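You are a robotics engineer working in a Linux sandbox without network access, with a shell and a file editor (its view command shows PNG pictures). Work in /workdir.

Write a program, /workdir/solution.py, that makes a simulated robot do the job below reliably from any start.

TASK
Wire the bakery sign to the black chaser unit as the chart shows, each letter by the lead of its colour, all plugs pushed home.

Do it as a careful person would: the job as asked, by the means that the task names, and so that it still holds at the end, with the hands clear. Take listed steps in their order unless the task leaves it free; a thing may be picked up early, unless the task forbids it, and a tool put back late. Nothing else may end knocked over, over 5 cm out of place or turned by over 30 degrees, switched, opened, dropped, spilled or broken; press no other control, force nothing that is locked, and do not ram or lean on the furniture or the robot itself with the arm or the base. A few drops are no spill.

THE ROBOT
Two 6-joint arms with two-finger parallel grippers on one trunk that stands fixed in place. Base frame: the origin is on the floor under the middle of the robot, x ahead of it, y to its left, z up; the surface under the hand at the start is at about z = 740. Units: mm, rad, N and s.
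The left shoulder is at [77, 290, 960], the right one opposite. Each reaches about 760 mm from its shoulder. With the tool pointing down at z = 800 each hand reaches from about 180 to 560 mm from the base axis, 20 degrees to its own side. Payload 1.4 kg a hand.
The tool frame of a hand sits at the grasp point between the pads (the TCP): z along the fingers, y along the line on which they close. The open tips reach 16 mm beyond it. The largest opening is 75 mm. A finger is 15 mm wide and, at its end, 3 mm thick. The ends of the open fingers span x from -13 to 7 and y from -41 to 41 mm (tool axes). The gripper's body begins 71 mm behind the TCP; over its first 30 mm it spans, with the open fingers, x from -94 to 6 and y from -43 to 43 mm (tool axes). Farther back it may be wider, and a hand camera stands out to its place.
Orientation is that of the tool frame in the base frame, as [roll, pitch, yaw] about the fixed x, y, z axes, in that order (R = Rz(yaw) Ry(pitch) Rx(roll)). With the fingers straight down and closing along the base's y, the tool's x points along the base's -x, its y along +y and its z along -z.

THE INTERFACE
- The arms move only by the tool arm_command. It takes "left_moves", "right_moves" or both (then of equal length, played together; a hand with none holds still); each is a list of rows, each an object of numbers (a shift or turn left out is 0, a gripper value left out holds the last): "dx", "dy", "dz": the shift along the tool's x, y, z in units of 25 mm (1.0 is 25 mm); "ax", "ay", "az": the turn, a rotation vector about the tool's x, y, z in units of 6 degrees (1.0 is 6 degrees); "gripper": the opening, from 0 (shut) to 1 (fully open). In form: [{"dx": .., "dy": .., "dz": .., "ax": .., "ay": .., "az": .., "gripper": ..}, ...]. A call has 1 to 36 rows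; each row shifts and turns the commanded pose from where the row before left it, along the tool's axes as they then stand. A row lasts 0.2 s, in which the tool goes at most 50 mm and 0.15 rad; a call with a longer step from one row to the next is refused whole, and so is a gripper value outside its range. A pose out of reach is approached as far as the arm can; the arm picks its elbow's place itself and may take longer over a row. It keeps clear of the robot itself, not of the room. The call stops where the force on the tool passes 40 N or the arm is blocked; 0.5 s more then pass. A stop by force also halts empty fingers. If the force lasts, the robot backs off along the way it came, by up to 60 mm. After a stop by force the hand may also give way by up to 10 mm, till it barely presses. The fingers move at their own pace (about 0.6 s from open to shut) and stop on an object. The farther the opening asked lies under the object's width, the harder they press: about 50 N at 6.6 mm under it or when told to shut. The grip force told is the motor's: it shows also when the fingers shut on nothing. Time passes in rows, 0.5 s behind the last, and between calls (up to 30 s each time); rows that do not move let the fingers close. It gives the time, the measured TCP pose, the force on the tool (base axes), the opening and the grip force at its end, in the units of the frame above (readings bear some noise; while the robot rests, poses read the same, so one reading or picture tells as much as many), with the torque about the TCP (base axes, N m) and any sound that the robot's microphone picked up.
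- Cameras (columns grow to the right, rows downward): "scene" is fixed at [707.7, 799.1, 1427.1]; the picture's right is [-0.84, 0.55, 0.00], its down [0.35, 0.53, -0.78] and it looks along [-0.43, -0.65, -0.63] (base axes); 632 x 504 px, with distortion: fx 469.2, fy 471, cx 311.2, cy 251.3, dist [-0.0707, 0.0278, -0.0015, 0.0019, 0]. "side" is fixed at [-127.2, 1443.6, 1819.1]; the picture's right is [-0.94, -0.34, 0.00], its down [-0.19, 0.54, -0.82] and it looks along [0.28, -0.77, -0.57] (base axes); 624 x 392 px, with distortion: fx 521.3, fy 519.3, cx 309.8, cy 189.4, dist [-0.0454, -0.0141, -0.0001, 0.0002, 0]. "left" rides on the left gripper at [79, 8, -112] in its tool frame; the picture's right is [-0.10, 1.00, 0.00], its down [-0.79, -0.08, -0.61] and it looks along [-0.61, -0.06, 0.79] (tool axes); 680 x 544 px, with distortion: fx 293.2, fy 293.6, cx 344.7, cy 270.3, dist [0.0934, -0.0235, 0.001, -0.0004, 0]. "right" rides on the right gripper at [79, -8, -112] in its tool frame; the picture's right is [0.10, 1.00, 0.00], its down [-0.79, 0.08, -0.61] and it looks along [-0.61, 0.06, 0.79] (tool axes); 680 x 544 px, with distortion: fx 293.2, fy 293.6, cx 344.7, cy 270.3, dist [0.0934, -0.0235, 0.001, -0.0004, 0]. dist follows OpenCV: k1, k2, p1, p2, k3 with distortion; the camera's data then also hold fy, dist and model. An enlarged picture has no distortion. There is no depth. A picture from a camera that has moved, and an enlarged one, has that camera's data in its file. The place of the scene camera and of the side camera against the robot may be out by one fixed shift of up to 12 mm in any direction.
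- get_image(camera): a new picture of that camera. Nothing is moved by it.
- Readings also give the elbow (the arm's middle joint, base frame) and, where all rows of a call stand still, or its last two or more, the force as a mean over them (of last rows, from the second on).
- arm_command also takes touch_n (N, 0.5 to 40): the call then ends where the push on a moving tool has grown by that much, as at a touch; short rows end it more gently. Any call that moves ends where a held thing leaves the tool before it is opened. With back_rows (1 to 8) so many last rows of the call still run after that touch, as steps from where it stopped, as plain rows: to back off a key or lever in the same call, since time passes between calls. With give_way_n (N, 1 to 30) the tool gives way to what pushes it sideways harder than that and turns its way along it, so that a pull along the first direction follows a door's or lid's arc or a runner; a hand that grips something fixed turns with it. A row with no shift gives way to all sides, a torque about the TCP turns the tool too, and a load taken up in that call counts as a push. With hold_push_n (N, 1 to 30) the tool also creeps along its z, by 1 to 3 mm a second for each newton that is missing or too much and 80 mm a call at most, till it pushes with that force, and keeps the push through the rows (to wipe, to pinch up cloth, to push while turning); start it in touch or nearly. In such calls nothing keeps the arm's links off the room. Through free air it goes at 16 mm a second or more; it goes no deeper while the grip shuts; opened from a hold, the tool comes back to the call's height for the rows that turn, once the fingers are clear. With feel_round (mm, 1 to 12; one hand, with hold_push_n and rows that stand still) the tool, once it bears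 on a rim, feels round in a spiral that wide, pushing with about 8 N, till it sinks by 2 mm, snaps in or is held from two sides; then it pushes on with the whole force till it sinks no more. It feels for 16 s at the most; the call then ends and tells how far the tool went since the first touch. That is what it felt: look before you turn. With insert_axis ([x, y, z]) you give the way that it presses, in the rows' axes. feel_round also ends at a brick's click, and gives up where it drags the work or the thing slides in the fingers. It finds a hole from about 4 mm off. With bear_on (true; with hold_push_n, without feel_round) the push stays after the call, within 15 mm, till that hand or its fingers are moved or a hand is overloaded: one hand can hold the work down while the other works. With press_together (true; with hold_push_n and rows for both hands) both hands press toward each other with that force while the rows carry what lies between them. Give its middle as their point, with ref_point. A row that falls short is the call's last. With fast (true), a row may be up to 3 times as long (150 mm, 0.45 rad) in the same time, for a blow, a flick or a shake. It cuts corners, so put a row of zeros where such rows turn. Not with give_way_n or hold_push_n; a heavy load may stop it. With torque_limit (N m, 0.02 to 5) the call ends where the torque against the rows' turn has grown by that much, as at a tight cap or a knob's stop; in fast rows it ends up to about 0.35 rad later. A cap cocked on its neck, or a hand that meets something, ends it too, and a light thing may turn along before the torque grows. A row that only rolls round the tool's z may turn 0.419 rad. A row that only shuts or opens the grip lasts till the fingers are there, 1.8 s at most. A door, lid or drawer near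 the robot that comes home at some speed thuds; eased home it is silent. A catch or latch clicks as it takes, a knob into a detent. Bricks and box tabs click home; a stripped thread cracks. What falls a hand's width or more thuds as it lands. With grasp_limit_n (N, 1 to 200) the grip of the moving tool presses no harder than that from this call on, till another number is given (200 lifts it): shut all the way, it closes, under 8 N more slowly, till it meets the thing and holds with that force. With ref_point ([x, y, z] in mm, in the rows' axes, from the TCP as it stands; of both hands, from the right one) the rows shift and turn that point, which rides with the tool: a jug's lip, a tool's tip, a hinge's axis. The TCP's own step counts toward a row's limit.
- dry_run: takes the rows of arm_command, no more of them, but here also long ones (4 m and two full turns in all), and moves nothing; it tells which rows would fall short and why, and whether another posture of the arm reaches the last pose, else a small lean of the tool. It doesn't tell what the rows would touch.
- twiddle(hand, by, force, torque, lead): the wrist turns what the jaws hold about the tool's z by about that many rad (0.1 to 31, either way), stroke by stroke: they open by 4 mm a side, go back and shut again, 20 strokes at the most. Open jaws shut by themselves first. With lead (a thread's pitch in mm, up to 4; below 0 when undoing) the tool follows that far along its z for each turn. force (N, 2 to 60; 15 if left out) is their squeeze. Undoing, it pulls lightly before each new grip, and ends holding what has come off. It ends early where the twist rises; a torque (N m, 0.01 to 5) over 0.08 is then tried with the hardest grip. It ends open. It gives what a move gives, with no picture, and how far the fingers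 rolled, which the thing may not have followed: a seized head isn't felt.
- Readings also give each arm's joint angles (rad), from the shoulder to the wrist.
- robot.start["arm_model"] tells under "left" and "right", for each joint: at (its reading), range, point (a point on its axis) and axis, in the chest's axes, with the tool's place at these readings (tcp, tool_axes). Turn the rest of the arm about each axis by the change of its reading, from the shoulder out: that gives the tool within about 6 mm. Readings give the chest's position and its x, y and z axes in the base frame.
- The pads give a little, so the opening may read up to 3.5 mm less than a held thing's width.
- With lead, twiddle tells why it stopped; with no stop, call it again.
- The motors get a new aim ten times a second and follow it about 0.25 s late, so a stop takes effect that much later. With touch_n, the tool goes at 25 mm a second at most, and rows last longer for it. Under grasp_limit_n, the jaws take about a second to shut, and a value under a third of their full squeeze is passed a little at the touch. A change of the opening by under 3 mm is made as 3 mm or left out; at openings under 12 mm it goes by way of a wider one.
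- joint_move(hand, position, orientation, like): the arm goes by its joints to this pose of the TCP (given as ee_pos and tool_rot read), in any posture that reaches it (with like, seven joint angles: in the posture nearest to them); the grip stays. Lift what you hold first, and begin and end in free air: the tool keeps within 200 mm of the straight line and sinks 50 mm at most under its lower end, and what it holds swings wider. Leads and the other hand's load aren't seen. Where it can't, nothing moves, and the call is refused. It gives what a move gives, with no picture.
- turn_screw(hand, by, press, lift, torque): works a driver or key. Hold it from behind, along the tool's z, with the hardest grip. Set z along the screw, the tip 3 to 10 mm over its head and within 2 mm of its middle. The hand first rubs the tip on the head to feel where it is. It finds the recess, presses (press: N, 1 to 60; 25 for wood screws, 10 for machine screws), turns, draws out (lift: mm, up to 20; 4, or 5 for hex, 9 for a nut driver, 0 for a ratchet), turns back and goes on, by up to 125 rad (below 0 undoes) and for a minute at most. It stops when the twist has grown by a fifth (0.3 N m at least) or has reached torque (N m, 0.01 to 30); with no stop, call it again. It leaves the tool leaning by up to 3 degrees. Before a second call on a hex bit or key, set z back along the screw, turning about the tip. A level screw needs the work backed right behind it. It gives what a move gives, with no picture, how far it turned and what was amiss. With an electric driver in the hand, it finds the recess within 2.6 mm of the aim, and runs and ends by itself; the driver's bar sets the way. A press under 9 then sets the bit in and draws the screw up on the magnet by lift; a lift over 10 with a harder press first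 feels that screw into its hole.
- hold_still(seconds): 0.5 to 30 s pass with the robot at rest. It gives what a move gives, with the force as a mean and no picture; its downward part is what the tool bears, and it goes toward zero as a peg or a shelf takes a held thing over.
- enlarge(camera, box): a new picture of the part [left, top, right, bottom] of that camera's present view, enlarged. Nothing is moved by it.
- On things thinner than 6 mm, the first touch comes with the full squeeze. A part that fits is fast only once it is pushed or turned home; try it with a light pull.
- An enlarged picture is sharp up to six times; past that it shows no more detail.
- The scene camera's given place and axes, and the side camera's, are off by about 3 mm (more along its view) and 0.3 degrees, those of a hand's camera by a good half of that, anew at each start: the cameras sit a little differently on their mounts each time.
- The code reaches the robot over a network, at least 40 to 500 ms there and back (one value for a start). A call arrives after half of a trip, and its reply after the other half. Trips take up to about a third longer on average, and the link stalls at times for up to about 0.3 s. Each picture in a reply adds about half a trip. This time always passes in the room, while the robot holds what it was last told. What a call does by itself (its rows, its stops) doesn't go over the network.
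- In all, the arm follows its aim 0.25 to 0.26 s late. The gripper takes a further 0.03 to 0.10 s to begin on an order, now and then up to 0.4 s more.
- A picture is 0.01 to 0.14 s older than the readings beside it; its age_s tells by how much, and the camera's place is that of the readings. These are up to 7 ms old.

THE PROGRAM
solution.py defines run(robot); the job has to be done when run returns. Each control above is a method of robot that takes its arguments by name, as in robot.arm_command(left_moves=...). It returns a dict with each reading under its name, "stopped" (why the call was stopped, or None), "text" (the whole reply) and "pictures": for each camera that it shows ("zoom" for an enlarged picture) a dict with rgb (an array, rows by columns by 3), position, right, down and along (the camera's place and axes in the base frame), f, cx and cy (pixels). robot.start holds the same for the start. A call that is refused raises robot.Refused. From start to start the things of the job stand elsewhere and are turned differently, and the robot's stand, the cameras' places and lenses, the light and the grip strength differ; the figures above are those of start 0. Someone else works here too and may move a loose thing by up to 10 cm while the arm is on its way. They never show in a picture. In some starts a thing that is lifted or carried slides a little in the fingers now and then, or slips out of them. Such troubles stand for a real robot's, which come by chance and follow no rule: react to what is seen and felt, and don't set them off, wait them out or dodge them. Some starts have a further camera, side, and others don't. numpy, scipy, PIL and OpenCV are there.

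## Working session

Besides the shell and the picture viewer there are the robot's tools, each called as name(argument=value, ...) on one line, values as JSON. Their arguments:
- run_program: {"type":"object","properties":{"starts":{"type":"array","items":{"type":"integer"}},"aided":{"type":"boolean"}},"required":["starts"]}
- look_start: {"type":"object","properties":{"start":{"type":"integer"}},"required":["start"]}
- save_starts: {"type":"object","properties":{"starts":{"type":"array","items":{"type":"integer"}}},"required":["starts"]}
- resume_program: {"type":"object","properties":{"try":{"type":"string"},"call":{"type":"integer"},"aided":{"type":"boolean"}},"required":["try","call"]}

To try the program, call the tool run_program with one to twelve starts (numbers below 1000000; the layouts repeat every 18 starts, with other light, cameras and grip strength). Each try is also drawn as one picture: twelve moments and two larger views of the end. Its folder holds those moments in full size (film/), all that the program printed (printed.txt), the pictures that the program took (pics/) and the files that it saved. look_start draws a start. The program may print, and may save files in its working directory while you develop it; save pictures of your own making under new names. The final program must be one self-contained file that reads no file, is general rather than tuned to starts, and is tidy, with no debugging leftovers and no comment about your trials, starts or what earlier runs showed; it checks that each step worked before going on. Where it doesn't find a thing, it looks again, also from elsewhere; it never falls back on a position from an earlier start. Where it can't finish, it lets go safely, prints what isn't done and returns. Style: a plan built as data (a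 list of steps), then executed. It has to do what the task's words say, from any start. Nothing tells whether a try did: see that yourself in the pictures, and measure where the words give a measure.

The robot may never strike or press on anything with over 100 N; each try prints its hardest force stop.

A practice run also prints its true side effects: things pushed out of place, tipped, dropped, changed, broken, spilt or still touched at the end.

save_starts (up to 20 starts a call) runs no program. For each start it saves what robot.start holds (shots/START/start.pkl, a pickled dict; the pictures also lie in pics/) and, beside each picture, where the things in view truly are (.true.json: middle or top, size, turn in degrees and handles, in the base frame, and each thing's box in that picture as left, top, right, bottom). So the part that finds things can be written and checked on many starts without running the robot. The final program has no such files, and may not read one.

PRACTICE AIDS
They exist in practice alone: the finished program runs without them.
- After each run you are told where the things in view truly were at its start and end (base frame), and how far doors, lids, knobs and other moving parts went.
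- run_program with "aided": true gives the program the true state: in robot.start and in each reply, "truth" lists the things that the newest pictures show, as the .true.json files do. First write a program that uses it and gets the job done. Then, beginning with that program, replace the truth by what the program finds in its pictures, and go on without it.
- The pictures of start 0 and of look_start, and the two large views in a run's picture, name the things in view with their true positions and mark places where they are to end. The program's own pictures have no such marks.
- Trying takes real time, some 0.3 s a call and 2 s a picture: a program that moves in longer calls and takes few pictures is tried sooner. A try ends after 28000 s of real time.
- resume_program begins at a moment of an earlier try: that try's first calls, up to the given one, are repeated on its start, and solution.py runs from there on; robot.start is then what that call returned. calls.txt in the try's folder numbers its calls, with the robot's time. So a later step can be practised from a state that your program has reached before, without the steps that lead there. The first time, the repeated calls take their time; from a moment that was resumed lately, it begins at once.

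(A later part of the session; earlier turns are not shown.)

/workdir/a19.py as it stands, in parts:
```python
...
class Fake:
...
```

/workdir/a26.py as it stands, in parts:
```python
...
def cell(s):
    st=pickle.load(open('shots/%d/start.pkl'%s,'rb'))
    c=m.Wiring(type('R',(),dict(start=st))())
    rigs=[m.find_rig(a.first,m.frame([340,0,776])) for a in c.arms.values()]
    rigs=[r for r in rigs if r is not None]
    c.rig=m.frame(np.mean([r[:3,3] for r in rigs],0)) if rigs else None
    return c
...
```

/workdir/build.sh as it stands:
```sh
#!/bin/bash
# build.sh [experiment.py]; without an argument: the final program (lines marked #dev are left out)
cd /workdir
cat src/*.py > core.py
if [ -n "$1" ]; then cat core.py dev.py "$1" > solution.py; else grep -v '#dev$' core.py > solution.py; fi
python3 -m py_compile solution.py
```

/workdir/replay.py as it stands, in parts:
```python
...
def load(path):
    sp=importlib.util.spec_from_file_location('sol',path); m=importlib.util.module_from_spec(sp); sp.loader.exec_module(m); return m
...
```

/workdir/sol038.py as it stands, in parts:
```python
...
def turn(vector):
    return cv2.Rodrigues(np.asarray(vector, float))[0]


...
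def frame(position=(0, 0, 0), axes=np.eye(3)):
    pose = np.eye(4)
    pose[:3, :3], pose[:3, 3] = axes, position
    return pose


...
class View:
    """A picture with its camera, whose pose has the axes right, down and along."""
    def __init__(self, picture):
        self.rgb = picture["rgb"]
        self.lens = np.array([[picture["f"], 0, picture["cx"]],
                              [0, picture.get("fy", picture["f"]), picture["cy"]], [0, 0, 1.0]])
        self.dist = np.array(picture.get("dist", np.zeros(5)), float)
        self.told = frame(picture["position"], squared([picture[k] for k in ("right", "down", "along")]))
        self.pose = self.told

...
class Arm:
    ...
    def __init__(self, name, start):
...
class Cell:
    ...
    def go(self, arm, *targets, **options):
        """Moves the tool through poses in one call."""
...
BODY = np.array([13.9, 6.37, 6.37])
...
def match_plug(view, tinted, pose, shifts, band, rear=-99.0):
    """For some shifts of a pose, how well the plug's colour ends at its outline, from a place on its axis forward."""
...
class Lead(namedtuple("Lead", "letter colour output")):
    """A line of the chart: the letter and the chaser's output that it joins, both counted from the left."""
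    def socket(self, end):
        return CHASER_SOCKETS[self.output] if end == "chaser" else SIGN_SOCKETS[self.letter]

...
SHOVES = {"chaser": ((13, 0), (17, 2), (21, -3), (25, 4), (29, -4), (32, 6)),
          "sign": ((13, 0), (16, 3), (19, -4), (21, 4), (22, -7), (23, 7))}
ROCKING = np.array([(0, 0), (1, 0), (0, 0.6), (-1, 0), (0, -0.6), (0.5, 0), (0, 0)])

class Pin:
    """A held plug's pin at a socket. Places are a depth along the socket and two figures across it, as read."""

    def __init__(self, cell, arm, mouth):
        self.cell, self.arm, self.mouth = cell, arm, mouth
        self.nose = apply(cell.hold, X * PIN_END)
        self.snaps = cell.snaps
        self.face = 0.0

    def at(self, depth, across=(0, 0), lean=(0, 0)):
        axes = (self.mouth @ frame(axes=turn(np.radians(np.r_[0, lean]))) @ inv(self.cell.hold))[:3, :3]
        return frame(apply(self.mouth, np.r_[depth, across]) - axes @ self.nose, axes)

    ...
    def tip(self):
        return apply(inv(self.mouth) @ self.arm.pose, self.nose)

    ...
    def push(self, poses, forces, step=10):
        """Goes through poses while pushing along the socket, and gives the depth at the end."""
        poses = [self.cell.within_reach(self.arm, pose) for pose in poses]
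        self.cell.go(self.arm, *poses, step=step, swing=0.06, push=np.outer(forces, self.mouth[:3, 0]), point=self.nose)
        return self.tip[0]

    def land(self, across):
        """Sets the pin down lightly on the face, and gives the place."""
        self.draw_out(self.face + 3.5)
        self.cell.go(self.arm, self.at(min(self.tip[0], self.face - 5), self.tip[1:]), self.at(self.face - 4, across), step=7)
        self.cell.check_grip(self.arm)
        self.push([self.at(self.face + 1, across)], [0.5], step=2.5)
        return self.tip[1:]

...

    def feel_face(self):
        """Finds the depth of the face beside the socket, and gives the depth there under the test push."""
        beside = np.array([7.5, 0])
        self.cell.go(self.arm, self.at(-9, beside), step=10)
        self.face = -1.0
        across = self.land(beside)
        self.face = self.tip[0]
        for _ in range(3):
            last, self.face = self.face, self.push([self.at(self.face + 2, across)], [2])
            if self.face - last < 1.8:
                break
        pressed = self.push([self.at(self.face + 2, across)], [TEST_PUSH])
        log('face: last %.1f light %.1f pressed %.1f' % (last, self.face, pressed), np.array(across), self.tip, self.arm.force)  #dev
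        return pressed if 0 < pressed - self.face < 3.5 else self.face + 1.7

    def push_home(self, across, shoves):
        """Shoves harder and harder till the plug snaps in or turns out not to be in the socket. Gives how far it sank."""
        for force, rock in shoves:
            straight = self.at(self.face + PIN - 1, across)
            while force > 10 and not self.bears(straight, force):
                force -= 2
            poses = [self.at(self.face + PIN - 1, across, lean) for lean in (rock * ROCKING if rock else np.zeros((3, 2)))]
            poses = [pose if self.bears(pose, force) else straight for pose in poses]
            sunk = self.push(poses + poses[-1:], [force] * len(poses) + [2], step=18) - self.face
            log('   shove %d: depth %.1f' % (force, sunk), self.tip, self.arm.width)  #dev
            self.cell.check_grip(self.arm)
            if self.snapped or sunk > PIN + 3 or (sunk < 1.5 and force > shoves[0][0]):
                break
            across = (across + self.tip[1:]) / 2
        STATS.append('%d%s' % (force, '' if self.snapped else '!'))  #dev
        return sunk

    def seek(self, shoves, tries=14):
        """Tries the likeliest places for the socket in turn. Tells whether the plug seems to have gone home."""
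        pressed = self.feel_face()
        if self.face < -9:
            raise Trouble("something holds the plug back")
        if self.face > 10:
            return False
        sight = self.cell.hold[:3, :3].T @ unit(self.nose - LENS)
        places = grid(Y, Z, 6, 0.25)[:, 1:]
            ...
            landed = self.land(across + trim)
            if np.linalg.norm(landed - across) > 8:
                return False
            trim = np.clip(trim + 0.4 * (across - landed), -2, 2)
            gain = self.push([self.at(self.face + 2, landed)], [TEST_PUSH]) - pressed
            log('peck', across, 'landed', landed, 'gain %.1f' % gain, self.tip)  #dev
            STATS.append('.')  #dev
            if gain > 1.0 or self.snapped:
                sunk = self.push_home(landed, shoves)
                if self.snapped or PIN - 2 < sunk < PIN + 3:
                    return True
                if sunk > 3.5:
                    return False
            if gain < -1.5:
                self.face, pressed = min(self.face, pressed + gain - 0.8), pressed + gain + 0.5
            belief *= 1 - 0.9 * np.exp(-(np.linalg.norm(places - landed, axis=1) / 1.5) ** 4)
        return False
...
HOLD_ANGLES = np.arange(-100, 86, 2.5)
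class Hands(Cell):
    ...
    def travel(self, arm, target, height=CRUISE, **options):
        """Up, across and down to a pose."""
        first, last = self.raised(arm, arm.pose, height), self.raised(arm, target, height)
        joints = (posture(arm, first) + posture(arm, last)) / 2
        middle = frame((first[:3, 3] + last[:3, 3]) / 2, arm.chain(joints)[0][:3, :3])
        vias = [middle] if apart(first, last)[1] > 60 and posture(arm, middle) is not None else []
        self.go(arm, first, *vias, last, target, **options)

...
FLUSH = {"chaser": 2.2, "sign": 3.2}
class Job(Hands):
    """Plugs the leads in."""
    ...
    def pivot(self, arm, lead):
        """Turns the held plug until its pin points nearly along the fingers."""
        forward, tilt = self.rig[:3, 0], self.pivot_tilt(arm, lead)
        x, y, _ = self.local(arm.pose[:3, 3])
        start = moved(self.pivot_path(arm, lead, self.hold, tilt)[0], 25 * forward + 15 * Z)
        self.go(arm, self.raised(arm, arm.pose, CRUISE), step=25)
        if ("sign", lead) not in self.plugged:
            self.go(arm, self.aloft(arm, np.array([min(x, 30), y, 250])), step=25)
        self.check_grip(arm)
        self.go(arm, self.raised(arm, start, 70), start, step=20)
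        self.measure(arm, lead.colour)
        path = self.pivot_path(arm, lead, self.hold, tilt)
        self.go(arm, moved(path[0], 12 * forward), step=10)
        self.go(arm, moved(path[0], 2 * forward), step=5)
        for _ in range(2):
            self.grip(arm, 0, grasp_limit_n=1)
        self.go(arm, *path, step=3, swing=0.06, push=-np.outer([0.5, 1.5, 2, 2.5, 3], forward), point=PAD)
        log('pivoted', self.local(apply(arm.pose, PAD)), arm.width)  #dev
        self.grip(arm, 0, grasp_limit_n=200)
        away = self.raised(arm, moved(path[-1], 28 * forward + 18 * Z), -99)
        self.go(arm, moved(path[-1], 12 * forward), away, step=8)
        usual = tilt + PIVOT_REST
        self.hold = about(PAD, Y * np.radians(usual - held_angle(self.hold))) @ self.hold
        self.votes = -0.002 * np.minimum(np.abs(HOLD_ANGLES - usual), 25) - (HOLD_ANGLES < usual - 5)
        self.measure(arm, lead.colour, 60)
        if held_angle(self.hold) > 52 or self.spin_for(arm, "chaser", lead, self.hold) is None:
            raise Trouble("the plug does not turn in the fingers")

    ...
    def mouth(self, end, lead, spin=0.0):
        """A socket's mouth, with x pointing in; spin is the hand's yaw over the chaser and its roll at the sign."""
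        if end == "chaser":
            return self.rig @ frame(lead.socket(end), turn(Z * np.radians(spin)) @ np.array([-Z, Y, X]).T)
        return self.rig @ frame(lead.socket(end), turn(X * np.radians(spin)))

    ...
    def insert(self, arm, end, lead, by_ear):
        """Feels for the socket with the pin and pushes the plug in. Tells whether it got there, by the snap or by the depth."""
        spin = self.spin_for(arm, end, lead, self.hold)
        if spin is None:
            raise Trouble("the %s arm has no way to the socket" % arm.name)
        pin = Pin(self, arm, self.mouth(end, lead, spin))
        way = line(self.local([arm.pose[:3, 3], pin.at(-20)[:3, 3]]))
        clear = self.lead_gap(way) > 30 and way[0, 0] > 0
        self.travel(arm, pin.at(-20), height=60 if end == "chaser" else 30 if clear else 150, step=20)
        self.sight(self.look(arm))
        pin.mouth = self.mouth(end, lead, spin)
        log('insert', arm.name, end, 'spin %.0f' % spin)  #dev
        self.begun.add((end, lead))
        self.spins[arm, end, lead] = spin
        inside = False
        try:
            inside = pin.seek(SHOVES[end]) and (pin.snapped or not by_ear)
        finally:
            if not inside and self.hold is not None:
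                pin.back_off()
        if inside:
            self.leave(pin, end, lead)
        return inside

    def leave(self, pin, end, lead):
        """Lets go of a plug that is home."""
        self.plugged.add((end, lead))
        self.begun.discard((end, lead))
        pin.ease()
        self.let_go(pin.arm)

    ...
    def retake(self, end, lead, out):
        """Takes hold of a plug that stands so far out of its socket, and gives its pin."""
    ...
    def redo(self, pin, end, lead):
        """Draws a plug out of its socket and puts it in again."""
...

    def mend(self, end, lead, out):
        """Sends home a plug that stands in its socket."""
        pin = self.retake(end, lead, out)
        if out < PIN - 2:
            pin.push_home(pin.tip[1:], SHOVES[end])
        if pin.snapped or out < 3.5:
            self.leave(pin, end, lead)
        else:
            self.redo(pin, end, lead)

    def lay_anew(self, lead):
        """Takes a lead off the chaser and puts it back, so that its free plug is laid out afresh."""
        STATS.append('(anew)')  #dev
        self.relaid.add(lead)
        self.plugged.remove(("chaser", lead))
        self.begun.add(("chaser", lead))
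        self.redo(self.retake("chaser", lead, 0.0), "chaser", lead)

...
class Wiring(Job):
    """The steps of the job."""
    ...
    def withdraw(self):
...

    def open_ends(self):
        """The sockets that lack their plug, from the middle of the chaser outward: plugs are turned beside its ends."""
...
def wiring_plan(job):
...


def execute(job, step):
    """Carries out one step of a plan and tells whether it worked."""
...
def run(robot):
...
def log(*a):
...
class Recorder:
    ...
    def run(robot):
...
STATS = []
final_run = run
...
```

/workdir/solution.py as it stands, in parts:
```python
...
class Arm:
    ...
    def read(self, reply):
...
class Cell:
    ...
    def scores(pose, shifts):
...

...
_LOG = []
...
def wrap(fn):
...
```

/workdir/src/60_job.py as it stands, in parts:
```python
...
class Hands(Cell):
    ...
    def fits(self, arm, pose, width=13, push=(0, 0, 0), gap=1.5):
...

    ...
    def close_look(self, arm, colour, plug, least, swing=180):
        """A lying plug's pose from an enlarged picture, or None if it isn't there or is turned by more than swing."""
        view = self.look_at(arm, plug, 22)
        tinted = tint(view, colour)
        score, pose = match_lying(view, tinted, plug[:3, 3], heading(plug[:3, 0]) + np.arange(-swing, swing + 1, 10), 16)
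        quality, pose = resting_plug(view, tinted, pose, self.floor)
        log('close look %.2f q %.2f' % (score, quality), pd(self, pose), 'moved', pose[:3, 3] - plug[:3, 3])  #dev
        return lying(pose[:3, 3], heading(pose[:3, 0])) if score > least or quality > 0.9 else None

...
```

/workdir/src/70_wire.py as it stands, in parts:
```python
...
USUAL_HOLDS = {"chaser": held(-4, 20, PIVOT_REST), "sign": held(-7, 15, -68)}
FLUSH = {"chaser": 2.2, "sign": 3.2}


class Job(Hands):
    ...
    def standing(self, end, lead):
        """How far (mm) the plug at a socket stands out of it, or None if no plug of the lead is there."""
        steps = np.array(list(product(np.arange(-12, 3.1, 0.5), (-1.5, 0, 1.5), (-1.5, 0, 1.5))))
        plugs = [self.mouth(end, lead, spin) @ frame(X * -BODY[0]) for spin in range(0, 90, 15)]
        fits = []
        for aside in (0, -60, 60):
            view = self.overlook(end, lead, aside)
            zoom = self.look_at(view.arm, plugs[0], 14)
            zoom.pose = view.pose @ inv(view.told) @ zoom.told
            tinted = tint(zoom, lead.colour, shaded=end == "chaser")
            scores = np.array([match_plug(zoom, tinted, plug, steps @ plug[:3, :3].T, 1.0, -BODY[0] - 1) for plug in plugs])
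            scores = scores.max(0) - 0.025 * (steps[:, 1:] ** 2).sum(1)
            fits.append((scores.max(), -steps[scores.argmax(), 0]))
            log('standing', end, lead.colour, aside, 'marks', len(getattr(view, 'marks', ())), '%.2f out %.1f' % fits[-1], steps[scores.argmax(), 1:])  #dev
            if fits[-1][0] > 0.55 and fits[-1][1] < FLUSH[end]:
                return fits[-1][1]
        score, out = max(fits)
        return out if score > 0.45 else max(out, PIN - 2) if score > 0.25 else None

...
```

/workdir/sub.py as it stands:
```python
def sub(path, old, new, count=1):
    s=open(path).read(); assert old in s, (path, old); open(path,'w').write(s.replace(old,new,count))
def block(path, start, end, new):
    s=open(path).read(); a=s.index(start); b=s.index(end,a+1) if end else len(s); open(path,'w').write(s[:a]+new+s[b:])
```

```bash
cd /workdir && python3 - <<'E'
from sub import *
W='src/70_wire.py'; J='src/60_job.py'; P='src/55_pin.py'
sub(P,'''ROCKING =''','''# Where the pin first comes down (rig's axes). On the chaser's near side it pushes an arching cable aside, not down.
BESIDE = {"chaser": -16 * X, "sign": 7.5 * Y}
ROCKING =''')
sub(P,'''    def feel_face(self):
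        """Finds the depth of the face beside the socket, and gives the depth there under the test push."""
        beside = np.array([7.5, 0])
        self.cell.go(self.arm, self.at(-9, beside), step=10)
        self.face = -1.0
        across = self.land(beside)
''','''    def feel_face(self):
        """Finds the depth of the face beside the socket, and gives the depth there under the test push."""
        self.cell.go(self.arm, self.at(-9, self.beside), step=10)
        self.face = -1.0
        across = self.land(self.beside)
''')
sub(P,'''    def __init__(self, cell, arm, mouth):
        self.cell, self.arm, self.mouth = cell, arm, mouth
''','''    def __init__(self, cell, arm, end, mouth):
        self.cell, self.arm, self.mouth, self.shoves = cell, arm, mouth, SHOVES[end]
        self.beside = cell.rig[:3, :3] @ BESIDE[end] @ mouth[:3, 1:3]
''')
sub(P,"def push_home(self, across, shoves):","def push_home(self, across):")
sub(P,"for force, rock in shoves:","for force, rock in self.shoves:")
sub(P,"force > shoves[0][0]","force > self.shoves[0][0]")
sub(P,"def seek(self, shoves, tries=14):","def seek(self, tries=14):")
sub(P,"self.push_home(landed, shoves)","self.push_home(landed)")
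sub(W,'''        pin = Pin(self, arm, self.mouth(end, lead, spin))
        way =''','''        pin = Pin(self, arm, end, self.mouth(end, lead, spin))
        way =''')
sub(W,'''self.travel(arm, pin.at(-20), height=60 if end == "chaser" else 30 if clear else 150, step=20)''','''self.travel(arm, pin.at(-20, pin.beside), height=100 if end == "chaser" else 30 if clear else 150, step=20)''')
sub(W,"pin.seek(SHOVES[end])","pin.seek()")
sub(W,'''        pin = Pin(self, arm, self.mouth(end, lead, spin))
        pin.face''','''        pin = Pin(self, arm, end, self.mouth(end, lead, spin))
        pin.face''')
block(W,"    def mend(self, end, lead, out):","    def lay_anew",'''    def mend(self, end, lead, out):
        """Sends home a plug that is in its socket. If it stands out it goes in afresh, as a cable may be under it."""
        pin = self.retake(end, lead, out)
        if out >= FLUSH[end]:
            return self.redo(pin, end, lead)
        pin.push_home(pin.tip[1:])
        return self.leave(pin, end, lead)

''')
sub(W,'''        self.votes = -0.002 * np.minimum(np.abs(HOLD_ANGLES - usual), 25) - (HOLD_ANGLES < usual - 5)
''','''        self.votes = -np.interp(HOLD_ANGLES - usual, (-6, -5, 0, 20, 60), (1, 0.01, 0, 0.04, 0.25))
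''')
E
cat > a39.py <<'E'
import sys,pickle,os,numpy as np,replay
for folder in sys.argv[2:]:
    m=replay.load(sys.argv[1]); f=replay.Fake(folder); out=[]
    m.Recorder.save=lambda s:None
    st=m.Job.standing; mp=m.match_plug; cur=[]
    def standing(s,end,lead):
        cur[:]=[end,lead]
        try: return st(s,end,lead)
        finally: cur[:]=[]
    m.Job.standing=standing
    def match(view,tinted,pose,*a):
        if cur and (not out or out[-1]['call']!=f.i):
            out.append(dict(call=f.i,end=cur[0],colour=cur[1].colour,rgb=view.rgb,lens=view.lens,dist=view.dist,pose=view.pose,plug=pose,tinted=tinted.astype(np.float16)))
        return mp(view,tinted,pose,*a)
    m.match_plug=match
    try: m.run(f)
    except replay.End: pass
    pickle.dump(out,open(folder+'/standing.pkl','wb')); print(folder,len(out),flush=True)
E
(python3 a39.py sol038.py runs/038_start119 runs/038_start108 runs/038_start115 runs/038_start117 > v/o1.txt 2>&1 & python3 a39.py sol038.py runs/038_start120 runs/038_start122 > v/o2.txt 2>&1; python3 a39.py sol037.py runs/037_start6 runs/037_start23 >> v/o2.txt 2>&1; wait); grep -h "runs\|diverged" v/o1.txt v/o2.txt
```

```text
runs/038_start119 51
runs/038_start108 12
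runs/038_start115 12
runs/038_start117 12
runs/038_start120 14
runs/038_start122 12
runs/037_start6 27
runs/037_start23 27
```

```bash
cd /workdir && cat > a40.py <<'E'
import pickle,glob,numpy as np,replay
from itertools import product
m=replay.load('sol038.py')
S=[]
for f in sorted(glob.glob('runs/03[78]*/standing.pkl')):
    for s in pickle.load(open(f,'rb')):
        s['bad']='119' in f and s['colour']=='red' and s['end']=='chaser'; S.append(s)
def run(end,lat,pen,band,soft):
    res=[]
    steps=np.array(list(product(np.arange(-6,3.1,0.5),lat,lat)))
    for s in S:
        if s['end']!=end: continue
        v=m.View.__new__(m.View); v.rgb,v.lens,v.dist,v.pose=s['rgb'],s['lens'],s['dist'],s['pose']; t=s['tinted'].astype(np.float32)
        plugs=[s['plug']@m.frame(axes=m.turn(m.X*np.radians(a))) for a in range(0,90,15)]
        sc=np.array([m.match_plug(v,t,p,steps@p[:3,:3].T,band,-m.BODY[0]-1) for p in plugs]).max(0)-pen*(steps[:,1:]**2).sum(1)
        w=np.exp((sc-sc.max())/soft); res.append((s['bad'],sc.max(),-(w@steps[:,0])/w.sum(),s['colour']))
    g=np.array([r[1:3] for r in res if not r[0]]); b=np.array([r[1:3] for r in res if r[0]])
    print(end,lat,pen,band,soft,'good n=%d score min %.2f out %.2f sd %.2f [%.1f %.1f]'%(len(g),g[:,0].min(),g[:,1].mean(),g[:,1].std(),g[:,1].min(),g[:,1].max()), 'bad [%.1f %.1f]'%(b[:,1].min(),b[:,1].max()) if len(b) else '')
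run('chaser',(-1.5,0,1.5),0.025,1.0,1e-4)
run('chaser',(-1.5,0,1.5),0.025,1.0,0.03)
run('chaser',(-0.6,0,0.6),0.05,1.0,0.03)
run('chaser',(-0.75,0,0.75),0.1,1.0,0.03)
run('chaser',(0,),0.05,1.0,0.03)
run('sign',(-1.5,0,1.5),0.025,1.0,1e-4)
run('sign',(-1.5,0,1.5),0.025,1.0,0.03)
run('sign',(-1.5,-0.75,0,0.75,1.5),0.05,1.0,0.03)
E
python3 a40.py
```

```text
chaser (-1.5, 0, 1.5) 0.025 1.0 0.0001 good n=73 score min 0.71 out 0.17 sd 0.75 [-1.5 2.0] bad [1.9 3.5]
chaser (-1.5, 0, 1.5) 0.025 1.0 0.03 good n=73 score min 0.71 out 0.15 sd 0.48 [-0.7 1.4] bad [2.0 3.2]
chaser (-0.6, 0, 0.6) 0.05 1.0 0.03 good n=73 score min 0.74 out 0.16 sd 0.32 [-0.6 0.9] bad [1.9 2.9]
chaser (-0.75, 0, 0.75) 0.1 1.0 0.03 good n=73 score min 0.72 out 0.15 sd 0.32 [-0.6 0.9] bad [1.9 2.9]
chaser (0,) 0.05 1.0 0.03 good n=73 score min 0.68 out 0.11 sd 0.30 [-0.6 0.9] bad [2.0 2.8]
sign (-1.5, 0, 1.5) 0.025 1.0 0.0001 good n=79 score min 0.09 out -1.12 sd 0.91 [-3.0 1.0] 
sign (-1.5, 0, 1.5) 0.025 1.0 0.03 good n=79 score min 0.09 out -1.05 sd 0.75 [-2.5 0.9] 
sign (-1.5, -0.75, 0, 0.75, 1.5) 0.05 1.0 0.03 good n=79 score min 0.08 out -1.11 sd 0.76 [-2.7 0.9] 
```

```bash
cd /workdir && python3 - <<'E'
from sub import *
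W='src/70_wire.py'; J='src/60_job.py'; P='src/55_pin.py'
sub(W,'''FLUSH = {"chaser": 2.2, "sign": 3.2}
''','''# How far out a plug may look and count as home, and how far aside its socket may lie in a picture.
FLUSH = {"chaser": 1.5, "sign": 1.9}
LEEWAY = {"chaser": 0.6, "sign": 1.5}
''')
sub(W,'''        steps = np.array(list(product(np.arange(-12, 3.1, 0.5), (-1.5, 0, 1.5), (-1.5, 0, 1.5))))
''','''        steps = np.array(list(product(np.arange(-12, 3.1, 0.5), (-1, 0, 1), (-1, 0, 1)))) * [1, LEEWAY[end], LEEWAY[end]]
''')
sub(W,'''            fits.append((scores.max(), -steps[scores.argmax(), 0]))
''','''            fits.append((scores.max(), -np.average(steps[:, 0], weights=np.exp(scores / 0.03))))
''')
E
cat > ex1.py <<'E'
RESUME = ('038_start119', 313)
run = wrap(whole)
E
cat > ex2.py <<'E'
RESUME = ('038_start119', 569)
run = wrap(whole)
E
./build.sh ex2.py; python3 - <<'E'
import replay
m=replay.load('/workdir/solution.py'); m.RESUME=None; m.Recorder.save=lambda s:None
f=replay.Fake('/workdir/runs/038_start119',569)
try: m.run(f)
except replay.End: pass
print(f.i); print('\n'.join(m._LOG[-3:]))
E
```

```text
plug the white lead into output 5: the plug has left the fingers
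plug the white lead into output 5: 'right'
replay diverged at 217 enlarge arm_command
 yC:.17 yS:.13 bC:.17 bS:..16 wC:TT
217
 212 TROUBLE the plug has left the fingers
 215 TROUBLE Traceback (most recent call last):
  File "/workdir/solution.py", line 1852, in wire
    self.plug_in(end, lead, move_first=misses % 3 == 2)
    ~~~~~~~~~~~~^^^^^^^^^^^^^^^^^^^^^^^^^^^^^^^^^^^^^^^
  File "/workdir/solution.py", line 1767, in plug_in
    for plug in self.find(end, lead):
                ~~~~~~~~~^^^^^^^^^^^
  File "/workdir/solution.py", line 1705, in find
    for plug in self.survey(place, lead.colour, wanted):
                ~~~~~~~~~~~^^^^^^^^^^^^^^^^^^^^^^^^^^^^
  File "/workdir/solution.py", line 1252, in survey
    view = self.look_from(place)
  File "/workdir/solution.py", line 1243, in look_from
    view = self.look(arm)
  File "/workdir/solution.py", line 490, in look
    view = View(self.robot.get_image(camera=arm.name)["pictures"][arm.name])
                ~~~~~~~~~~~~~~~~~~~~~~~~~~~~~~~~~~~~~~~~~~~~~~~~~^^^^^^^^^^
KeyError: 'right'

 216  yC:.17 yS:.13 bC:.17 bS:..16 wC:TT
```

```bash
cd /workdir && cat >> dev.py <<'E'
def switch(path):
    """Replays the recorded calls with an older build, then carries its state over to this one."""
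    def go(robot):
        import importlib.util
        sp = importlib.util.spec_from_file_location('old', '/workdir/' + path); old = importlib.util.module_from_spec(sp); sp.loader.exec_module(old)
        old.REC, old.log, old.STATS = robot, log, STATS
        class Switch(BaseException): pass
        inner = old.Job.plug_in
        def plug_in(self, *a, **k):
            if len(robot.calls) >= RESUME[1]: raise Switch()
            return inner(self, *a, **k)
        old.Job.plug_in = plug_in
        try: old.final_run(robot)
        except Switch: pass
        job = Wiring(robot); job.__dict__.update(old.JOB.__dict__); job.leads = [Lead(*l) for l in job.leads]
        for arm in job.arms.values(): arm.__class__ = Arm
        log('SWITCH'); STATS.append('|')
        try:
            for _ in range(3):
                for step in wiring_plan(job): execute(job, step)
                if not job.open_ends(): break
            job.withdraw(); print('open', job.open_ends())
        finally: print(''.join(STATS)); log(''.join(STATS))
    return go
E
echo "RESUME = ('038_start119', 569)
run = wrap(switch('sol038.py'))" > ex2.py; echo "RESUME = ('038_start119', 313)
run = wrap(switch('sol038.py'))" > ex1.py; ./build.sh ex2.py
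```

```text
(no output)
```

resume_program(try="038_start119", call=569)

```text
start 119: the program ran to its end; ended at 1133 s after 78 calls; force stops 0; side effects: none; picture: runs/040_start119/film.png
truly, at the start (base frame, mm): green jumper lead middle [360.0, -296.0, 743.0]; green barrel plug middle [208.0, -288.0, 746.0], turned -89.0 degrees; green barrel plug middle [511.0, -321.0, 746.0], turned -103.0 degrees; red jumper lead middle [449.0, 412.0, 743.0]; red barrel plug middle [296.0, 399.0, 746.0], turned -85.0 degrees; red barrel plug middle [602.0, 426.0, 746.0], turned -85.0 degrees; yellow jumper lead middle [462.0, -286.0, 745.0]; yellow barrel plug middle [322.0, -346.0, 747.0], turned -64.0 degrees; yellow barrel plug middle [610.0, -251.0, 746.0], turned -86.0 degrees; blue jumper lead middle [392.0, 280.0, 743.0]; blue barrel plug middle [245.0, 235.0, 746.0], turned -73.0 degrees; blue barrel plug middle [538.0, 326.0, 746.0], turned -73.0 degrees; white jumper lead middle [343.0, 377.0, 743.0]; white barrel plug middle [190.0, 382.0, 746.0], turned -92.0 degrees; white barrel plug middle [497.0, 372.0, 746.0], turned -92.0 degrees; orange jumper lead middle [348.0, -245.0, 743.0]
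truly, at the end (base frame, mm): green jumper lead middle [323.0, 207.0, 780.0]; green barrel plug middle [282.0, 139.0, 788.0], turned -10.0 degrees; green barrel plug middle [443.0, 245.0, 770.0], turned -90.0 degrees; red jumper lead middle [338.0, 103.0, 789.0]; red barrel plug middle [282.0, 101.0, 788.0], turned -177.0 degrees; red barrel plug middle [443.0, 163.0, 770.0], turned 5.0 degrees; yellow jumper lead middle [328.0, 101.0, 783.0]; yellow barrel plug middle [282.0, 60.0, 788.0], turned 1.0 degrees; yellow barrel plug middle [442.0, 81.0, 770.0], turned -92.0 degrees; blue jumper lead middle [321.0, -17.0, 784.0]; blue barrel plug middle [281.0, 20.0, 788.0], turned -173.0 degrees; blue barrel plug middle [443.0, -1.0, 770.0], turned 46.0 degrees; white jumper lead middle [342.0, -49.0, 777.0]; white barrel plug middle [443.0, -83.0, 770.0], turned -138.0 degrees; white barrel plug middle [282.0, -19.0, 788.0], turned -85.0 degrees; orange jumper lead middle [339.0, -95.0, 780.0]
plug the white lead into output 5: the plug does not turn in the fingers
plug the white lead into letter R: the plug is not where it was
plug the white lead into letter R: the plug is not where it was
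plug the red lead into output 2: the plug does not look home
open []
 yC:.17 yS:.13 bC:.17 bS:..16 wC:T.21 wS:TTs.16 rC:.29 rS:.19 gC:.17 gS:.19 oC:.21 oS:.16 rC:| rC:..13
```

```bash
cd /workdir && grep -A45 SWITCH runs/040_start119/log.txt | cut -c1-200; ./build.sh ex1.py
```

```text
 569 SWITCH
 569 ===== plug the red lead into output 2 t=1012
 573 standing chaser red 0 marks 6 1.00 out 2.2 [0. 0.]
 576 standing chaser red -60 marks 6 0.96 out 2.3 [0.6 0. ]
 579 standing chaser red 60 marks 6 0.88 out 1.9 [-0.6  0. ]
 586    [heard: pop]
 589 in hand 0.91 c [-6.8 -0.4 22.1] g 27.1 tip [ 3.7  0.1 42.6] guess c [-4.  0. 20.] g 24.0
 590 in hand 0.92 c [-7.5 -0.4 23.3] g 27.1 tip [ 3.   0.1 43.7] guess c [-6.8 -0.4 22.1] g 27.1
 592 insert left chaser spin -87
 597 face: last 0.5 light 1.6 pressed 2.1 [-16.8  -2. ] [  2.1 -17.6  -4. ] [ 3.2  1.2 11.9]
 600 peck [0.  1.2] landed [-2.4  0.1] gain 0.3 [ 2.4 -2.9 -0.5]
 603 peck [0.  1.5] landed [-0.   2.6] gain 3.4 [5.5 0.  1.3]
 604    [heard: snap]
 604    shove 13: depth 9.4 [11.   0.6  2.2] 11.80
 607 ===== check the plugs t=1094
 610 standing chaser green 0 marks 6 0.99 out 0.2 [ 0.  -0.6]
 612 standing chaser red 0 marks 6 0.87 out 0.2 [0.6 0.6]
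 614 standing chaser yellow 0 marks 6 0.99 out 0.2 [0. 0.]
 617 standing chaser blue 0 marks 6 1.00 out -0.2 [0. 0.]
 621 standing chaser white 0 marks 6 0.72 out 0.3 [0.6 0. ]
 623 standing chaser orange 0 marks 6 0.97 out 0.1 [ 0.  -0.6]
 627 standing sign green 0 marks 0 1.00 out -1.4 [0. 0.]
 629 standing sign red 0 marks 0 1.00 out -1.7 [0. 0.]
 631 standing sign yellow 0 marks 1 0.23 out 0.4 [0. 0.]
 634 standing sign yellow -60 marks 0 1.00 out -0.0 [0. 0.]
 638 standing sign blue 0 marks 0 0.97 out -1.4 [0. 0.]
 640 standing sign white 0 marks 0 0.48 out -0.6 [1.5 0. ]
 643 standing sign white -60 marks 0 0.62 out -2.4 [0. 0.]
 646 standing sign orange 0 marks 0 0.93 out -1.1 [0. 0.]
 647  yC:.17 yS:.13 bC:.17 bS:..16 wC:T.21 wS:TTs.16 rC:.29 rS:.19 gC:.17 gS:.19 oC:.21 oS:.16 rC:| rC:..13
```

resume_program(try="038_start119", call=313)

```text
start 119: the program ran to its end; ended at 1023 s after 249 calls; force stops 0; side effects: none; picture: runs/041_start119/film.png
truly, at the start (base frame, mm): green jumper lead middle [360.0, -296.0, 743.0]; green barrel plug middle [208.0, -288.0, 746.0], turned -89.0 degrees; green barrel plug middle [511.0, -321.0, 746.0], turned -103.0 degrees; red jumper lead middle [449.0, 412.0, 743.0]; red barrel plug middle [296.0, 399.0, 746.0], turned -85.0 degrees; red barrel plug middle [602.0, 426.0, 746.0], turned -85.0 degrees; yellow jumper lead middle [462.0, -286.0, 745.0]; yellow barrel plug middle [322.0, -346.0, 747.0], turned -64.0 degrees; yellow barrel plug middle [610.0, -251.0, 746.0], turned -86.0 degrees; blue jumper lead middle [392.0, 280.0, 743.0]; blue barrel plug middle [245.0, 235.0, 746.0], turned -73.0 degrees; blue barrel plug middle [538.0, 326.0, 746.0], turned -73.0 degrees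; white jumper lead middle [343.0, 377.0, 743.0]; white barrel plug middle [190.0, 382.0, 746.0], turned -92.0 degrees; white barrel plug middle [497.0, 372.0, 746.0], turned -92.0 degrees; orange jumper lead middle [348.0, -245.0, 743.0]
truly, at the end (base frame, mm): green jumper lead middle [323.0, 207.0, 779.0]; green barrel plug middle [282.0, 140.0, 788.0], turned -9.0 degrees; green barrel plug middle [443.0, 245.0, 770.0], turned -90.0 degrees; red jumper lead middle [338.0, 104.0, 787.0]; red barrel plug middle [282.0, 100.0, 788.0], turned -162.0 degrees; red barrel plug middle [443.0, 163.0, 769.0], turned 6.0 degrees; yellow jumper lead middle [329.0, 104.0, 787.0]; yellow barrel plug middle [282.0, 60.0, 788.0], turned 1.0 degrees; yellow barrel plug middle [442.0, 81.0, 770.0], turned -92.0 degrees; blue jumper lead middle [322.0, -17.0, 784.0]; blue barrel plug middle [281.0, 20.0, 788.0], turned -173.0 degrees; blue barrel plug middle [443.0, -1.0, 770.0], turned 41.0 degrees; white jumper lead middle [342.0, -49.0, 777.0]; white barrel plug middle [443.0, -83.0, 770.0], turned -137.0 degrees; white barrel plug middle [282.0, -19.0, 788.0], turned -85.0 degrees; orange jumper lead middle [339.0, -94.0, 780.0]
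plug the white lead into output 5: the plug does not turn in the fingers
plug the white lead into letter R: the plug is not where it was
plug the white lead into letter R: the plug is not where it was
open []
 yC:.17 yS:.13 bC:.17 bS:..16 wC:T.21 wS:TTs.16 rC:| rC:.13 rS:.19 gC:.13 gS:.19 oC:.21 oS:..16
```

```bash
cd /workdir && python3 - <<'E'
from sub import *
J='src/60_job.py'
s=open(J).read()
if 'if score > least or quality > 0.9 else None' in s:
    sub(J,"if score > least or quality > 0.9 else None","if score + 1.5 * max(0.0, quality - 0.7) > least else None")
E
grep -n "quality - 0.7" src/60_job.py; ./build.sh ew.py; cp solution.py sol042.py; tail -2 solution.py
```

```text
146:        return lying(pose[:3, 3], heading(pose[:3, 0])) if score + 1.5 * max(0.0, quality - 0.7) > least else None
    return go
run = wrap(whole)
```

run_program(starts=[204,211,213,214,215,201], aided=false)

```text
start 204: the program ran to its end; ended at 1594 s after 756 calls; force stops 21, the hardest at 40 N; side effects: none; picture: runs/042_start204/film.png
truly, at the start (base frame, mm): green jumper lead middle [457.0, -202.0, 745.0]; green barrel plug middle [304.0, -192.0, 746.0], turned -99.0 degrees; green barrel plug middle [609.0, -197.0, 746.0], turned -88.0 degrees; red jumper lead middle [438.0, 374.0, 743.0]; red barrel plug middle [287.0, 352.0, 746.0], turned -82.0 degrees; red barrel plug middle [590.0, 398.0, 746.0], turned -82.0 degrees; yellow jumper lead middle [472.0, -305.0, 743.0]; yellow barrel plug middle [318.0, -311.0, 746.0], turned -88.0 degrees; yellow barrel plug middle [625.0, -299.0, 746.0], turned -88.0 degrees; blue jumper lead middle [365.0, 387.0, 743.0]; blue barrel plug middle [212.0, 374.0, 746.0], turned -86.0 degrees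; blue barrel plug middle [518.0, 396.0, 746.0], turned -93.0 degrees; white jumper lead middle [408.0, 436.0, 743.0]; white barrel plug middle [255.0, 432.0, 746.0], turned -88.0 degrees; white barrel plug middle [561.0, 441.0, 746.0], turned -88.0 degrees; orange jumper lead middle [397.0, -192.0, 743.0]
truly, at the end (base frame, mm): green jumper lead middle [323.0, 258.0, 782.0]; green barrel plug middle [282.0, 189.0, 788.0], turned -8.0 degrees; green barrel plug middle [443.0, 295.0, 770.0], turned -90.0 degrees; red jumper lead middle [338.0, 154.0, 791.0]; red barrel plug middle [282.0, 151.0, 788.0], turned -171.0 degrees; red barrel plug middle [443.0, 213.0, 770.0], turned 1.0 degrees; yellow jumper lead middle [344.0, 104.0, 775.0]; yellow barrel plug middle [282.0, 110.0, 788.0], turned -12.0 degrees; yellow barrel plug middle [443.0, 131.0, 770.0], turned -90.0 degrees; blue jumper lead middle [339.0, 55.0, 775.0]; blue barrel plug middle [283.0, 70.0, 788.0], turned -165.0 degrees; blue barrel plug middle [443.0, 49.0, 770.0], turned -89.0 degrees; white jumper lead middle [337.0, 4.0, 777.0]; white barrel plug middle [282.0, 30.0, 789.0], turned -172.0 degrees; white barrel plug middle [443.0, -33.0, 769.0], turned -90.0 degrees; orange jumper lead middle [340.0, -40.0, 784.0]
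plug the orange lead into letter Y: the plug does not go in
plug the orange lead into letter Y: the fingers did not close on the plug
All twelve plugs are home.
 yC:.17 yS:..13 bC:.13 bS:.16 wC:..13 wS:..16 rC:.17 rS:.19 gC:.25 gS:.16 oC:.17 oS:......................23!..23!.23!.23!.23!.23!.23!.23!.23!.21!TTs.16

start 211: the program ran to its end; ended at 1018 s after 534 calls; force stops 0; side effects: none; picture: runs/042_start211/film.png
truly, at the start (base frame, mm): green jumper lead middle [555.0, -178.0, 743.0]; green barrel plug middle [404.0, -151.0, 746.0], turned -100.0 degrees; green barrel plug middle [706.0, -204.0, 746.0], turned -100.0 degrees; red jumper lead middle [506.0, 476.0, 743.0]; red barrel plug middle [353.0, 485.0, 746.0], turned -93.0 degrees; red barrel plug middle [659.0, 468.0, 746.0], turned -93.0 degrees; yellow jumper lead middle [499.0, -303.0, 743.0]; yellow barrel plug middle [346.0, -315.0, 746.0], turned -85.0 degrees; yellow barrel plug middle [652.0, -290.0, 746.0], turned -85.0 degrees; blue jumper lead middle [474.0, 343.0, 743.0]; blue barrel plug middle [322.0, 320.0, 746.0], turned -81.0 degrees; blue barrel plug middle [625.0, 368.0, 746.0], turned -81.0 degrees; white jumper lead middle [477.0, 409.0, 743.0]; white barrel plug middle [323.0, 414.0, 746.0], turned -92.0 degrees; white barrel plug middle [630.0, 405.0, 746.0], turned -92.0 degrees; orange jumper lead middle [449.0, -221.0, 743.0]
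truly, at the end (base frame, mm): green jumper lead middle [441.0, 221.0, 787.0]; green barrel plug middle [382.0, 190.0, 788.0], turned -154.0 degrees; green barrel plug middle [543.0, 295.0, 770.0], turned 90.0 degrees; red jumper lead middle [444.0, 154.0, 788.0]; red barrel plug middle [381.0, 150.0, 788.0], turned -131.0 degrees; red barrel plug middle [543.0, 213.0, 769.0], turned -12.0 degrees; yellow jumper lead middle [434.0, 152.0, 786.0]; yellow barrel plug middle [382.0, 110.0, 788.0], turned -37.0 degrees; yellow barrel plug middle [543.0, 131.0, 770.0], turned -150.0 degrees; blue jumper lead middle [439.0, 76.0, 779.0]; blue barrel plug middle [382.0, 71.0, 788.0], turned -126.0 degrees; blue barrel plug middle [543.0, 49.0, 769.0], turned 179.0 degrees; white jumper lead middle [442.0, 13.0, 775.0]; white barrel plug middle [381.0, 30.0, 789.0], turned -131.0 degrees; white barrel plug middle [543.0, -33.0, 769.0], turned -90.0 degrees; orange jumper lead middle [442.0, -49.0, 778.0]
All twelve plugs are home.
 yC:.21 yS:.16 bC:.17 bS:.19 wC:.13 wS:.19 rC:....17 rS:.19 gC:s.13 gS:.19 oC:.21 oS:.16

start 213: the program ran to its end; ended at 920 s after 519 calls; force stops 0; side effects: none; picture: runs/042_start213/film.png
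truly, at the start (base frame, mm): green jumper lead middle [408.0, -392.0, 743.0]; green barrel plug middle [255.0, -385.0, 746.0], turned -92.0 degrees; green barrel plug middle [561.0, -397.0, 746.0], turned -92.0 degrees; red jumper lead middle [486.0, 283.0, 743.0]; red barrel plug middle [336.0, 310.0, 746.0], turned -100.0 degrees; red barrel plug middle [639.0, 272.0, 746.0], turned -89.0 degrees; yellow jumper lead middle [417.0, -438.0, 743.0]; yellow barrel plug middle [265.0, -422.0, 746.0], turned -96.0 degrees; yellow barrel plug middle [570.0, -453.0, 746.0], turned -96.0 degrees; blue jumper lead middle [496.0, 216.0, 743.0]; blue barrel plug middle [343.0, 228.0, 746.0], turned -95.0 degrees; blue barrel plug middle [649.0, 204.0, 746.0], turned -95.0 degrees; white jumper lead middle [387.0, 337.0, 743.0]; white barrel plug middle [241.0, 383.0, 746.0], turned -108.0 degrees; white barrel plug middle [534.0, 296.0, 746.0], turned -104.0 degrees; orange jumper lead middle [506.0, -325.0, 743.0]
truly, at the end (base frame, mm): green jumper lead middle [388.0, 92.0, 776.0]; green barrel plug middle [331.0, 39.0, 788.0], turned -39.0 degrees; green barrel plug middle [493.0, 145.0, 770.0], turned -21.0 degrees; red jumper lead middle [388.0, 5.0, 779.0]; red barrel plug middle [333.0, -1.0, 789.0], turned -153.0 degrees; red barrel plug middle [493.0, 63.0, 769.0], turned 79.0 degrees; yellow jumper lead middle [393.0, -36.0, 778.0]; yellow barrel plug middle [331.0, -41.0, 788.0], turned -32.0 degrees; yellow barrel plug middle [493.0, -19.0, 769.0], turned 4.0 degrees; blue jumper lead middle [390.0, -75.0, 775.0]; blue barrel plug middle [333.0, -80.0, 788.0], turned -144.0 degrees; blue barrel plug middle [493.0, -101.0, 770.0], turned -90.0 degrees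; white jumper lead middle [389.0, -146.0, 774.0]; white barrel plug middle [332.0, -120.0, 788.0], turned -148.0 degrees; white barrel plug middle [493.0, -183.0, 769.0], turned -91.0 degrees; orange jumper lead middle [391.0, -195.0, 781.0]
All twelve plugs are home.
 bC:.25 bS:..16 yC:.17 yS:.19 wC:.17 wS:.16 rC:.17 rS:.13 gC:..21 gS:.13 oC:.21 oS:.13

start 214: the program ran to its end; ended at 1021 s after 571 calls; force stops 0; side effects: none; picture: runs/042_start214/film.png
truly, at the start (base frame, mm): green jumper lead middle [590.0, -212.0, 743.0]; green barrel plug middle [442.0, -253.0, 746.0], turned -74.0 degrees; green barrel plug middle [737.0, -168.0, 746.0], turned -74.0 degrees; red jumper lead middle [460.0, 520.0, 743.0]; red barrel plug middle [306.0, 525.0, 746.0], turned -92.0 degrees; red barrel plug middle [613.0, 517.0, 746.0], turned -92.0 degrees; yellow jumper lead middle [535.0, -309.0, 743.0]; yellow barrel plug middle [382.0, -298.0, 746.0], turned -94.0 degrees; yellow barrel plug middle [688.0, -319.0, 746.0], turned -94.0 degrees; blue jumper lead middle [539.0, 394.0, 743.0]; blue barrel plug middle [387.0, 382.0, 746.0], turned -85.0 degrees; blue barrel plug middle [692.0, 407.0, 746.0], turned -85.0 degrees; white jumper lead middle [470.0, 449.0, 743.0]; white barrel plug middle [317.0, 441.0, 746.0], turned -87.0 degrees; white barrel plug middle [623.0, 458.0, 746.0], turned -87.0 degrees; orange jumper lead middle [445.0, -180.0, 743.0]
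truly, at the end (base frame, mm): green jumper lead middle [444.0, 220.0, 787.0]; green barrel plug middle [382.0, 191.0, 788.0], turned -138.0 degrees; green barrel plug middle [543.0, 295.0, 770.0], turned 5.0 degrees; red jumper lead middle [444.0, 155.0, 788.0]; red barrel plug middle [381.0, 150.0, 788.0], turned -129.0 degrees; red barrel plug middle [543.0, 213.0, 770.0], turned -5.0 degrees; yellow jumper lead middle [434.0, 151.0, 787.0]; yellow barrel plug middle [382.0, 110.0, 788.0], turned -37.0 degrees; yellow barrel plug middle [543.0, 131.0, 770.0], turned -176.0 degrees; blue jumper lead middle [439.0, 78.0, 776.0]; blue barrel plug middle [381.0, 70.0, 788.0], turned -125.0 degrees; blue barrel plug middle [543.0, 49.0, 770.0], turned -90.0 degrees; white jumper lead middle [449.0, 20.0, 780.0]; white barrel plug middle [543.0, -33.0, 771.0], turned -177.0 degrees; white barrel plug middle [381.0, 30.0, 788.0], turned 51.0 degrees; orange jumper lead middle [443.0, -47.0, 782.0]
All twelve plugs are home.
 yC:.21 yS:..13 bC:..13 bS:..16 wC:s.17 wS:...16 rC:.17 rS:.16 gC:s.21 gS:.13 oC:.17 oS:.16

start 215: the program ran to its end; ended at 1005 s after 549 calls; force stops 0; side effects: none; picture: runs/042_start215/film.png
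truly, at the start (base frame, mm): green jumper lead middle [526.0, -217.0, 745.0]; green barrel plug middle [388.0, -281.0, 747.0], turned -61.0 degrees; green barrel plug middle [674.0, -180.0, 746.0], turned -86.0 degrees; red jumper lead middle [492.0, 503.0, 744.0]; red barrel plug middle [346.0, 457.0, 747.0], turned -73.0 degrees; red barrel plug middle [637.0, 552.0, 746.0], turned -72.0 degrees; yellow jumper lead middle [518.0, -271.0, 743.0]; yellow barrel plug middle [371.0, -315.0, 746.0], turned -73.0 degrees; yellow barrel plug middle [665.0, -226.0, 746.0], turned -72.0 degrees; blue jumper lead middle [420.0, 372.0, 743.0]; blue barrel plug middle [267.0, 375.0, 746.0], turned -91.0 degrees; blue barrel plug middle [573.0, 369.0, 746.0], turned -91.0 degrees; white jumper lead middle [401.0, 476.0, 743.0]; white barrel plug middle [251.0, 509.0, 746.0], turned -102.0 degrees; white barrel plug middle [551.0, 443.0, 746.0], turned -102.0 degrees; orange jumper lead middle [439.0, -235.0, 743.0]
truly, at the end (base frame, mm): green jumper lead middle [392.0, 220.0, 789.0]; green barrel plug middle [332.0, 191.0, 788.0], turned -158.0 degrees; green barrel plug middle [493.0, 295.0, 770.0], turned 121.0 degrees; red jumper lead middle [390.0, 153.0, 792.0]; red barrel plug middle [332.0, 151.0, 788.0], turned -165.0 degrees; red barrel plug middle [493.0, 213.0, 770.0], turned 58.0 degrees; yellow jumper lead middle [384.0, 153.0, 786.0]; yellow barrel plug middle [332.0, 110.0, 788.0], turned -31.0 degrees; yellow barrel plug middle [493.0, 131.0, 770.0], turned 179.0 degrees; blue jumper lead middle [390.0, 86.0, 773.0]; blue barrel plug middle [332.0, 71.0, 788.0], turned -159.0 degrees; blue barrel plug middle [493.0, 49.0, 770.0], turned -92.0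 degrees; white jumper lead middle [376.0, -30.0, 781.0]; white barrel plug middle [332.0, 30.0, 788.0], turned -167.0 degrees; white barrel plug middle [493.0, -33.0, 770.0], turned -90.0 degrees; orange jumper lead middle [391.0, -45.0, 779.0]
All twelve plugs are home.
 yC:.21 yS:.19 bC:.17 bS:.16 wC:......21 wS:..13 rC:.13 rS:.16 gC:s.25 gS:.16 oC:.17 oS:..13

start 201: the program ran to its end; ended at 938 s after 514 calls; force stops 0; side effects: none; picture: runs/042_start201/film.png
truly, at the start (base frame, mm): green jumper lead middle [557.0, -270.0, 745.0]; green barrel plug middle [412.0, -218.0, 746.0], turned -110.0 degrees; green barrel plug middle [705.0, -297.0, 746.0], turned -89.0 degrees; red jumper lead middle [558.0, 347.0, 743.0]; red barrel plug middle [413.0, 304.0, 746.0], turned -74.0 degrees; red barrel plug middle [708.0, 367.0, 746.0], turned -93.0 degrees; yellow jumper lead middle [445.0, -348.0, 743.0]; yellow barrel plug middle [292.0, -339.0, 746.0], turned -93.0 degrees; yellow barrel plug middle [598.0, -357.0, 746.0], turned -93.0 degrees; blue jumper lead middle [489.0, 320.0, 745.0]; blue barrel plug middle [337.0, 333.0, 746.0], turned -98.0 degrees; blue barrel plug middle [640.0, 332.0, 746.0], turned -77.0 degrees; white jumper lead middle [447.0, 427.0, 743.0]; white barrel plug middle [298.0, 463.0, 746.0], turned -104.0 degrees; white barrel plug middle [596.0, 391.0, 746.0], turned -104.0 degrees; orange jumper lead middle [574.0, -235.0, 743.0]
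truly, at the end (base frame, mm): green jumper lead middle [442.0, 172.0, 784.0]; green barrel plug middle [382.0, 140.0, 788.0], turned -131.0 degrees; green barrel plug middle [543.0, 245.0, 770.0], turned 0.0 degrees; red jumper lead middle [439.0, 111.0, 778.0]; red barrel plug middle [381.0, 100.0, 789.0], turned -122.0 degrees; red barrel plug middle [543.0, 163.0, 770.0], turned 14.0 degrees; yellow jumper lead middle [437.0, 67.0, 776.0]; yellow barrel plug middle [382.0, 60.0, 788.0], turned -41.0 degrees; yellow barrel plug middle [543.0, 81.0, 770.0], turned -4.0 degrees; blue jumper lead middle [440.0, 18.0, 776.0]; blue barrel plug middle [382.0, 21.0, 788.0], turned -131.0 degrees; blue barrel plug middle [543.0, -1.0, 769.0], turned -90.0 degrees; white jumper lead middle [442.0, -37.0, 774.0]; white barrel plug middle [382.0, -20.0, 788.0], turned -135.0 degrees; white barrel plug middle [543.0, -83.0, 769.0], turned -90.0 degrees; orange jumper lead middle [442.0, -98.0, 778.0]
All twelve plugs are home.
 yC:.13 yS:.13 bC:.17 bS:.16 wC:.17 wS:.13 rC:.17 rS:.13 gC:s.17 gS:.16 oC:..13 oS:.13
```

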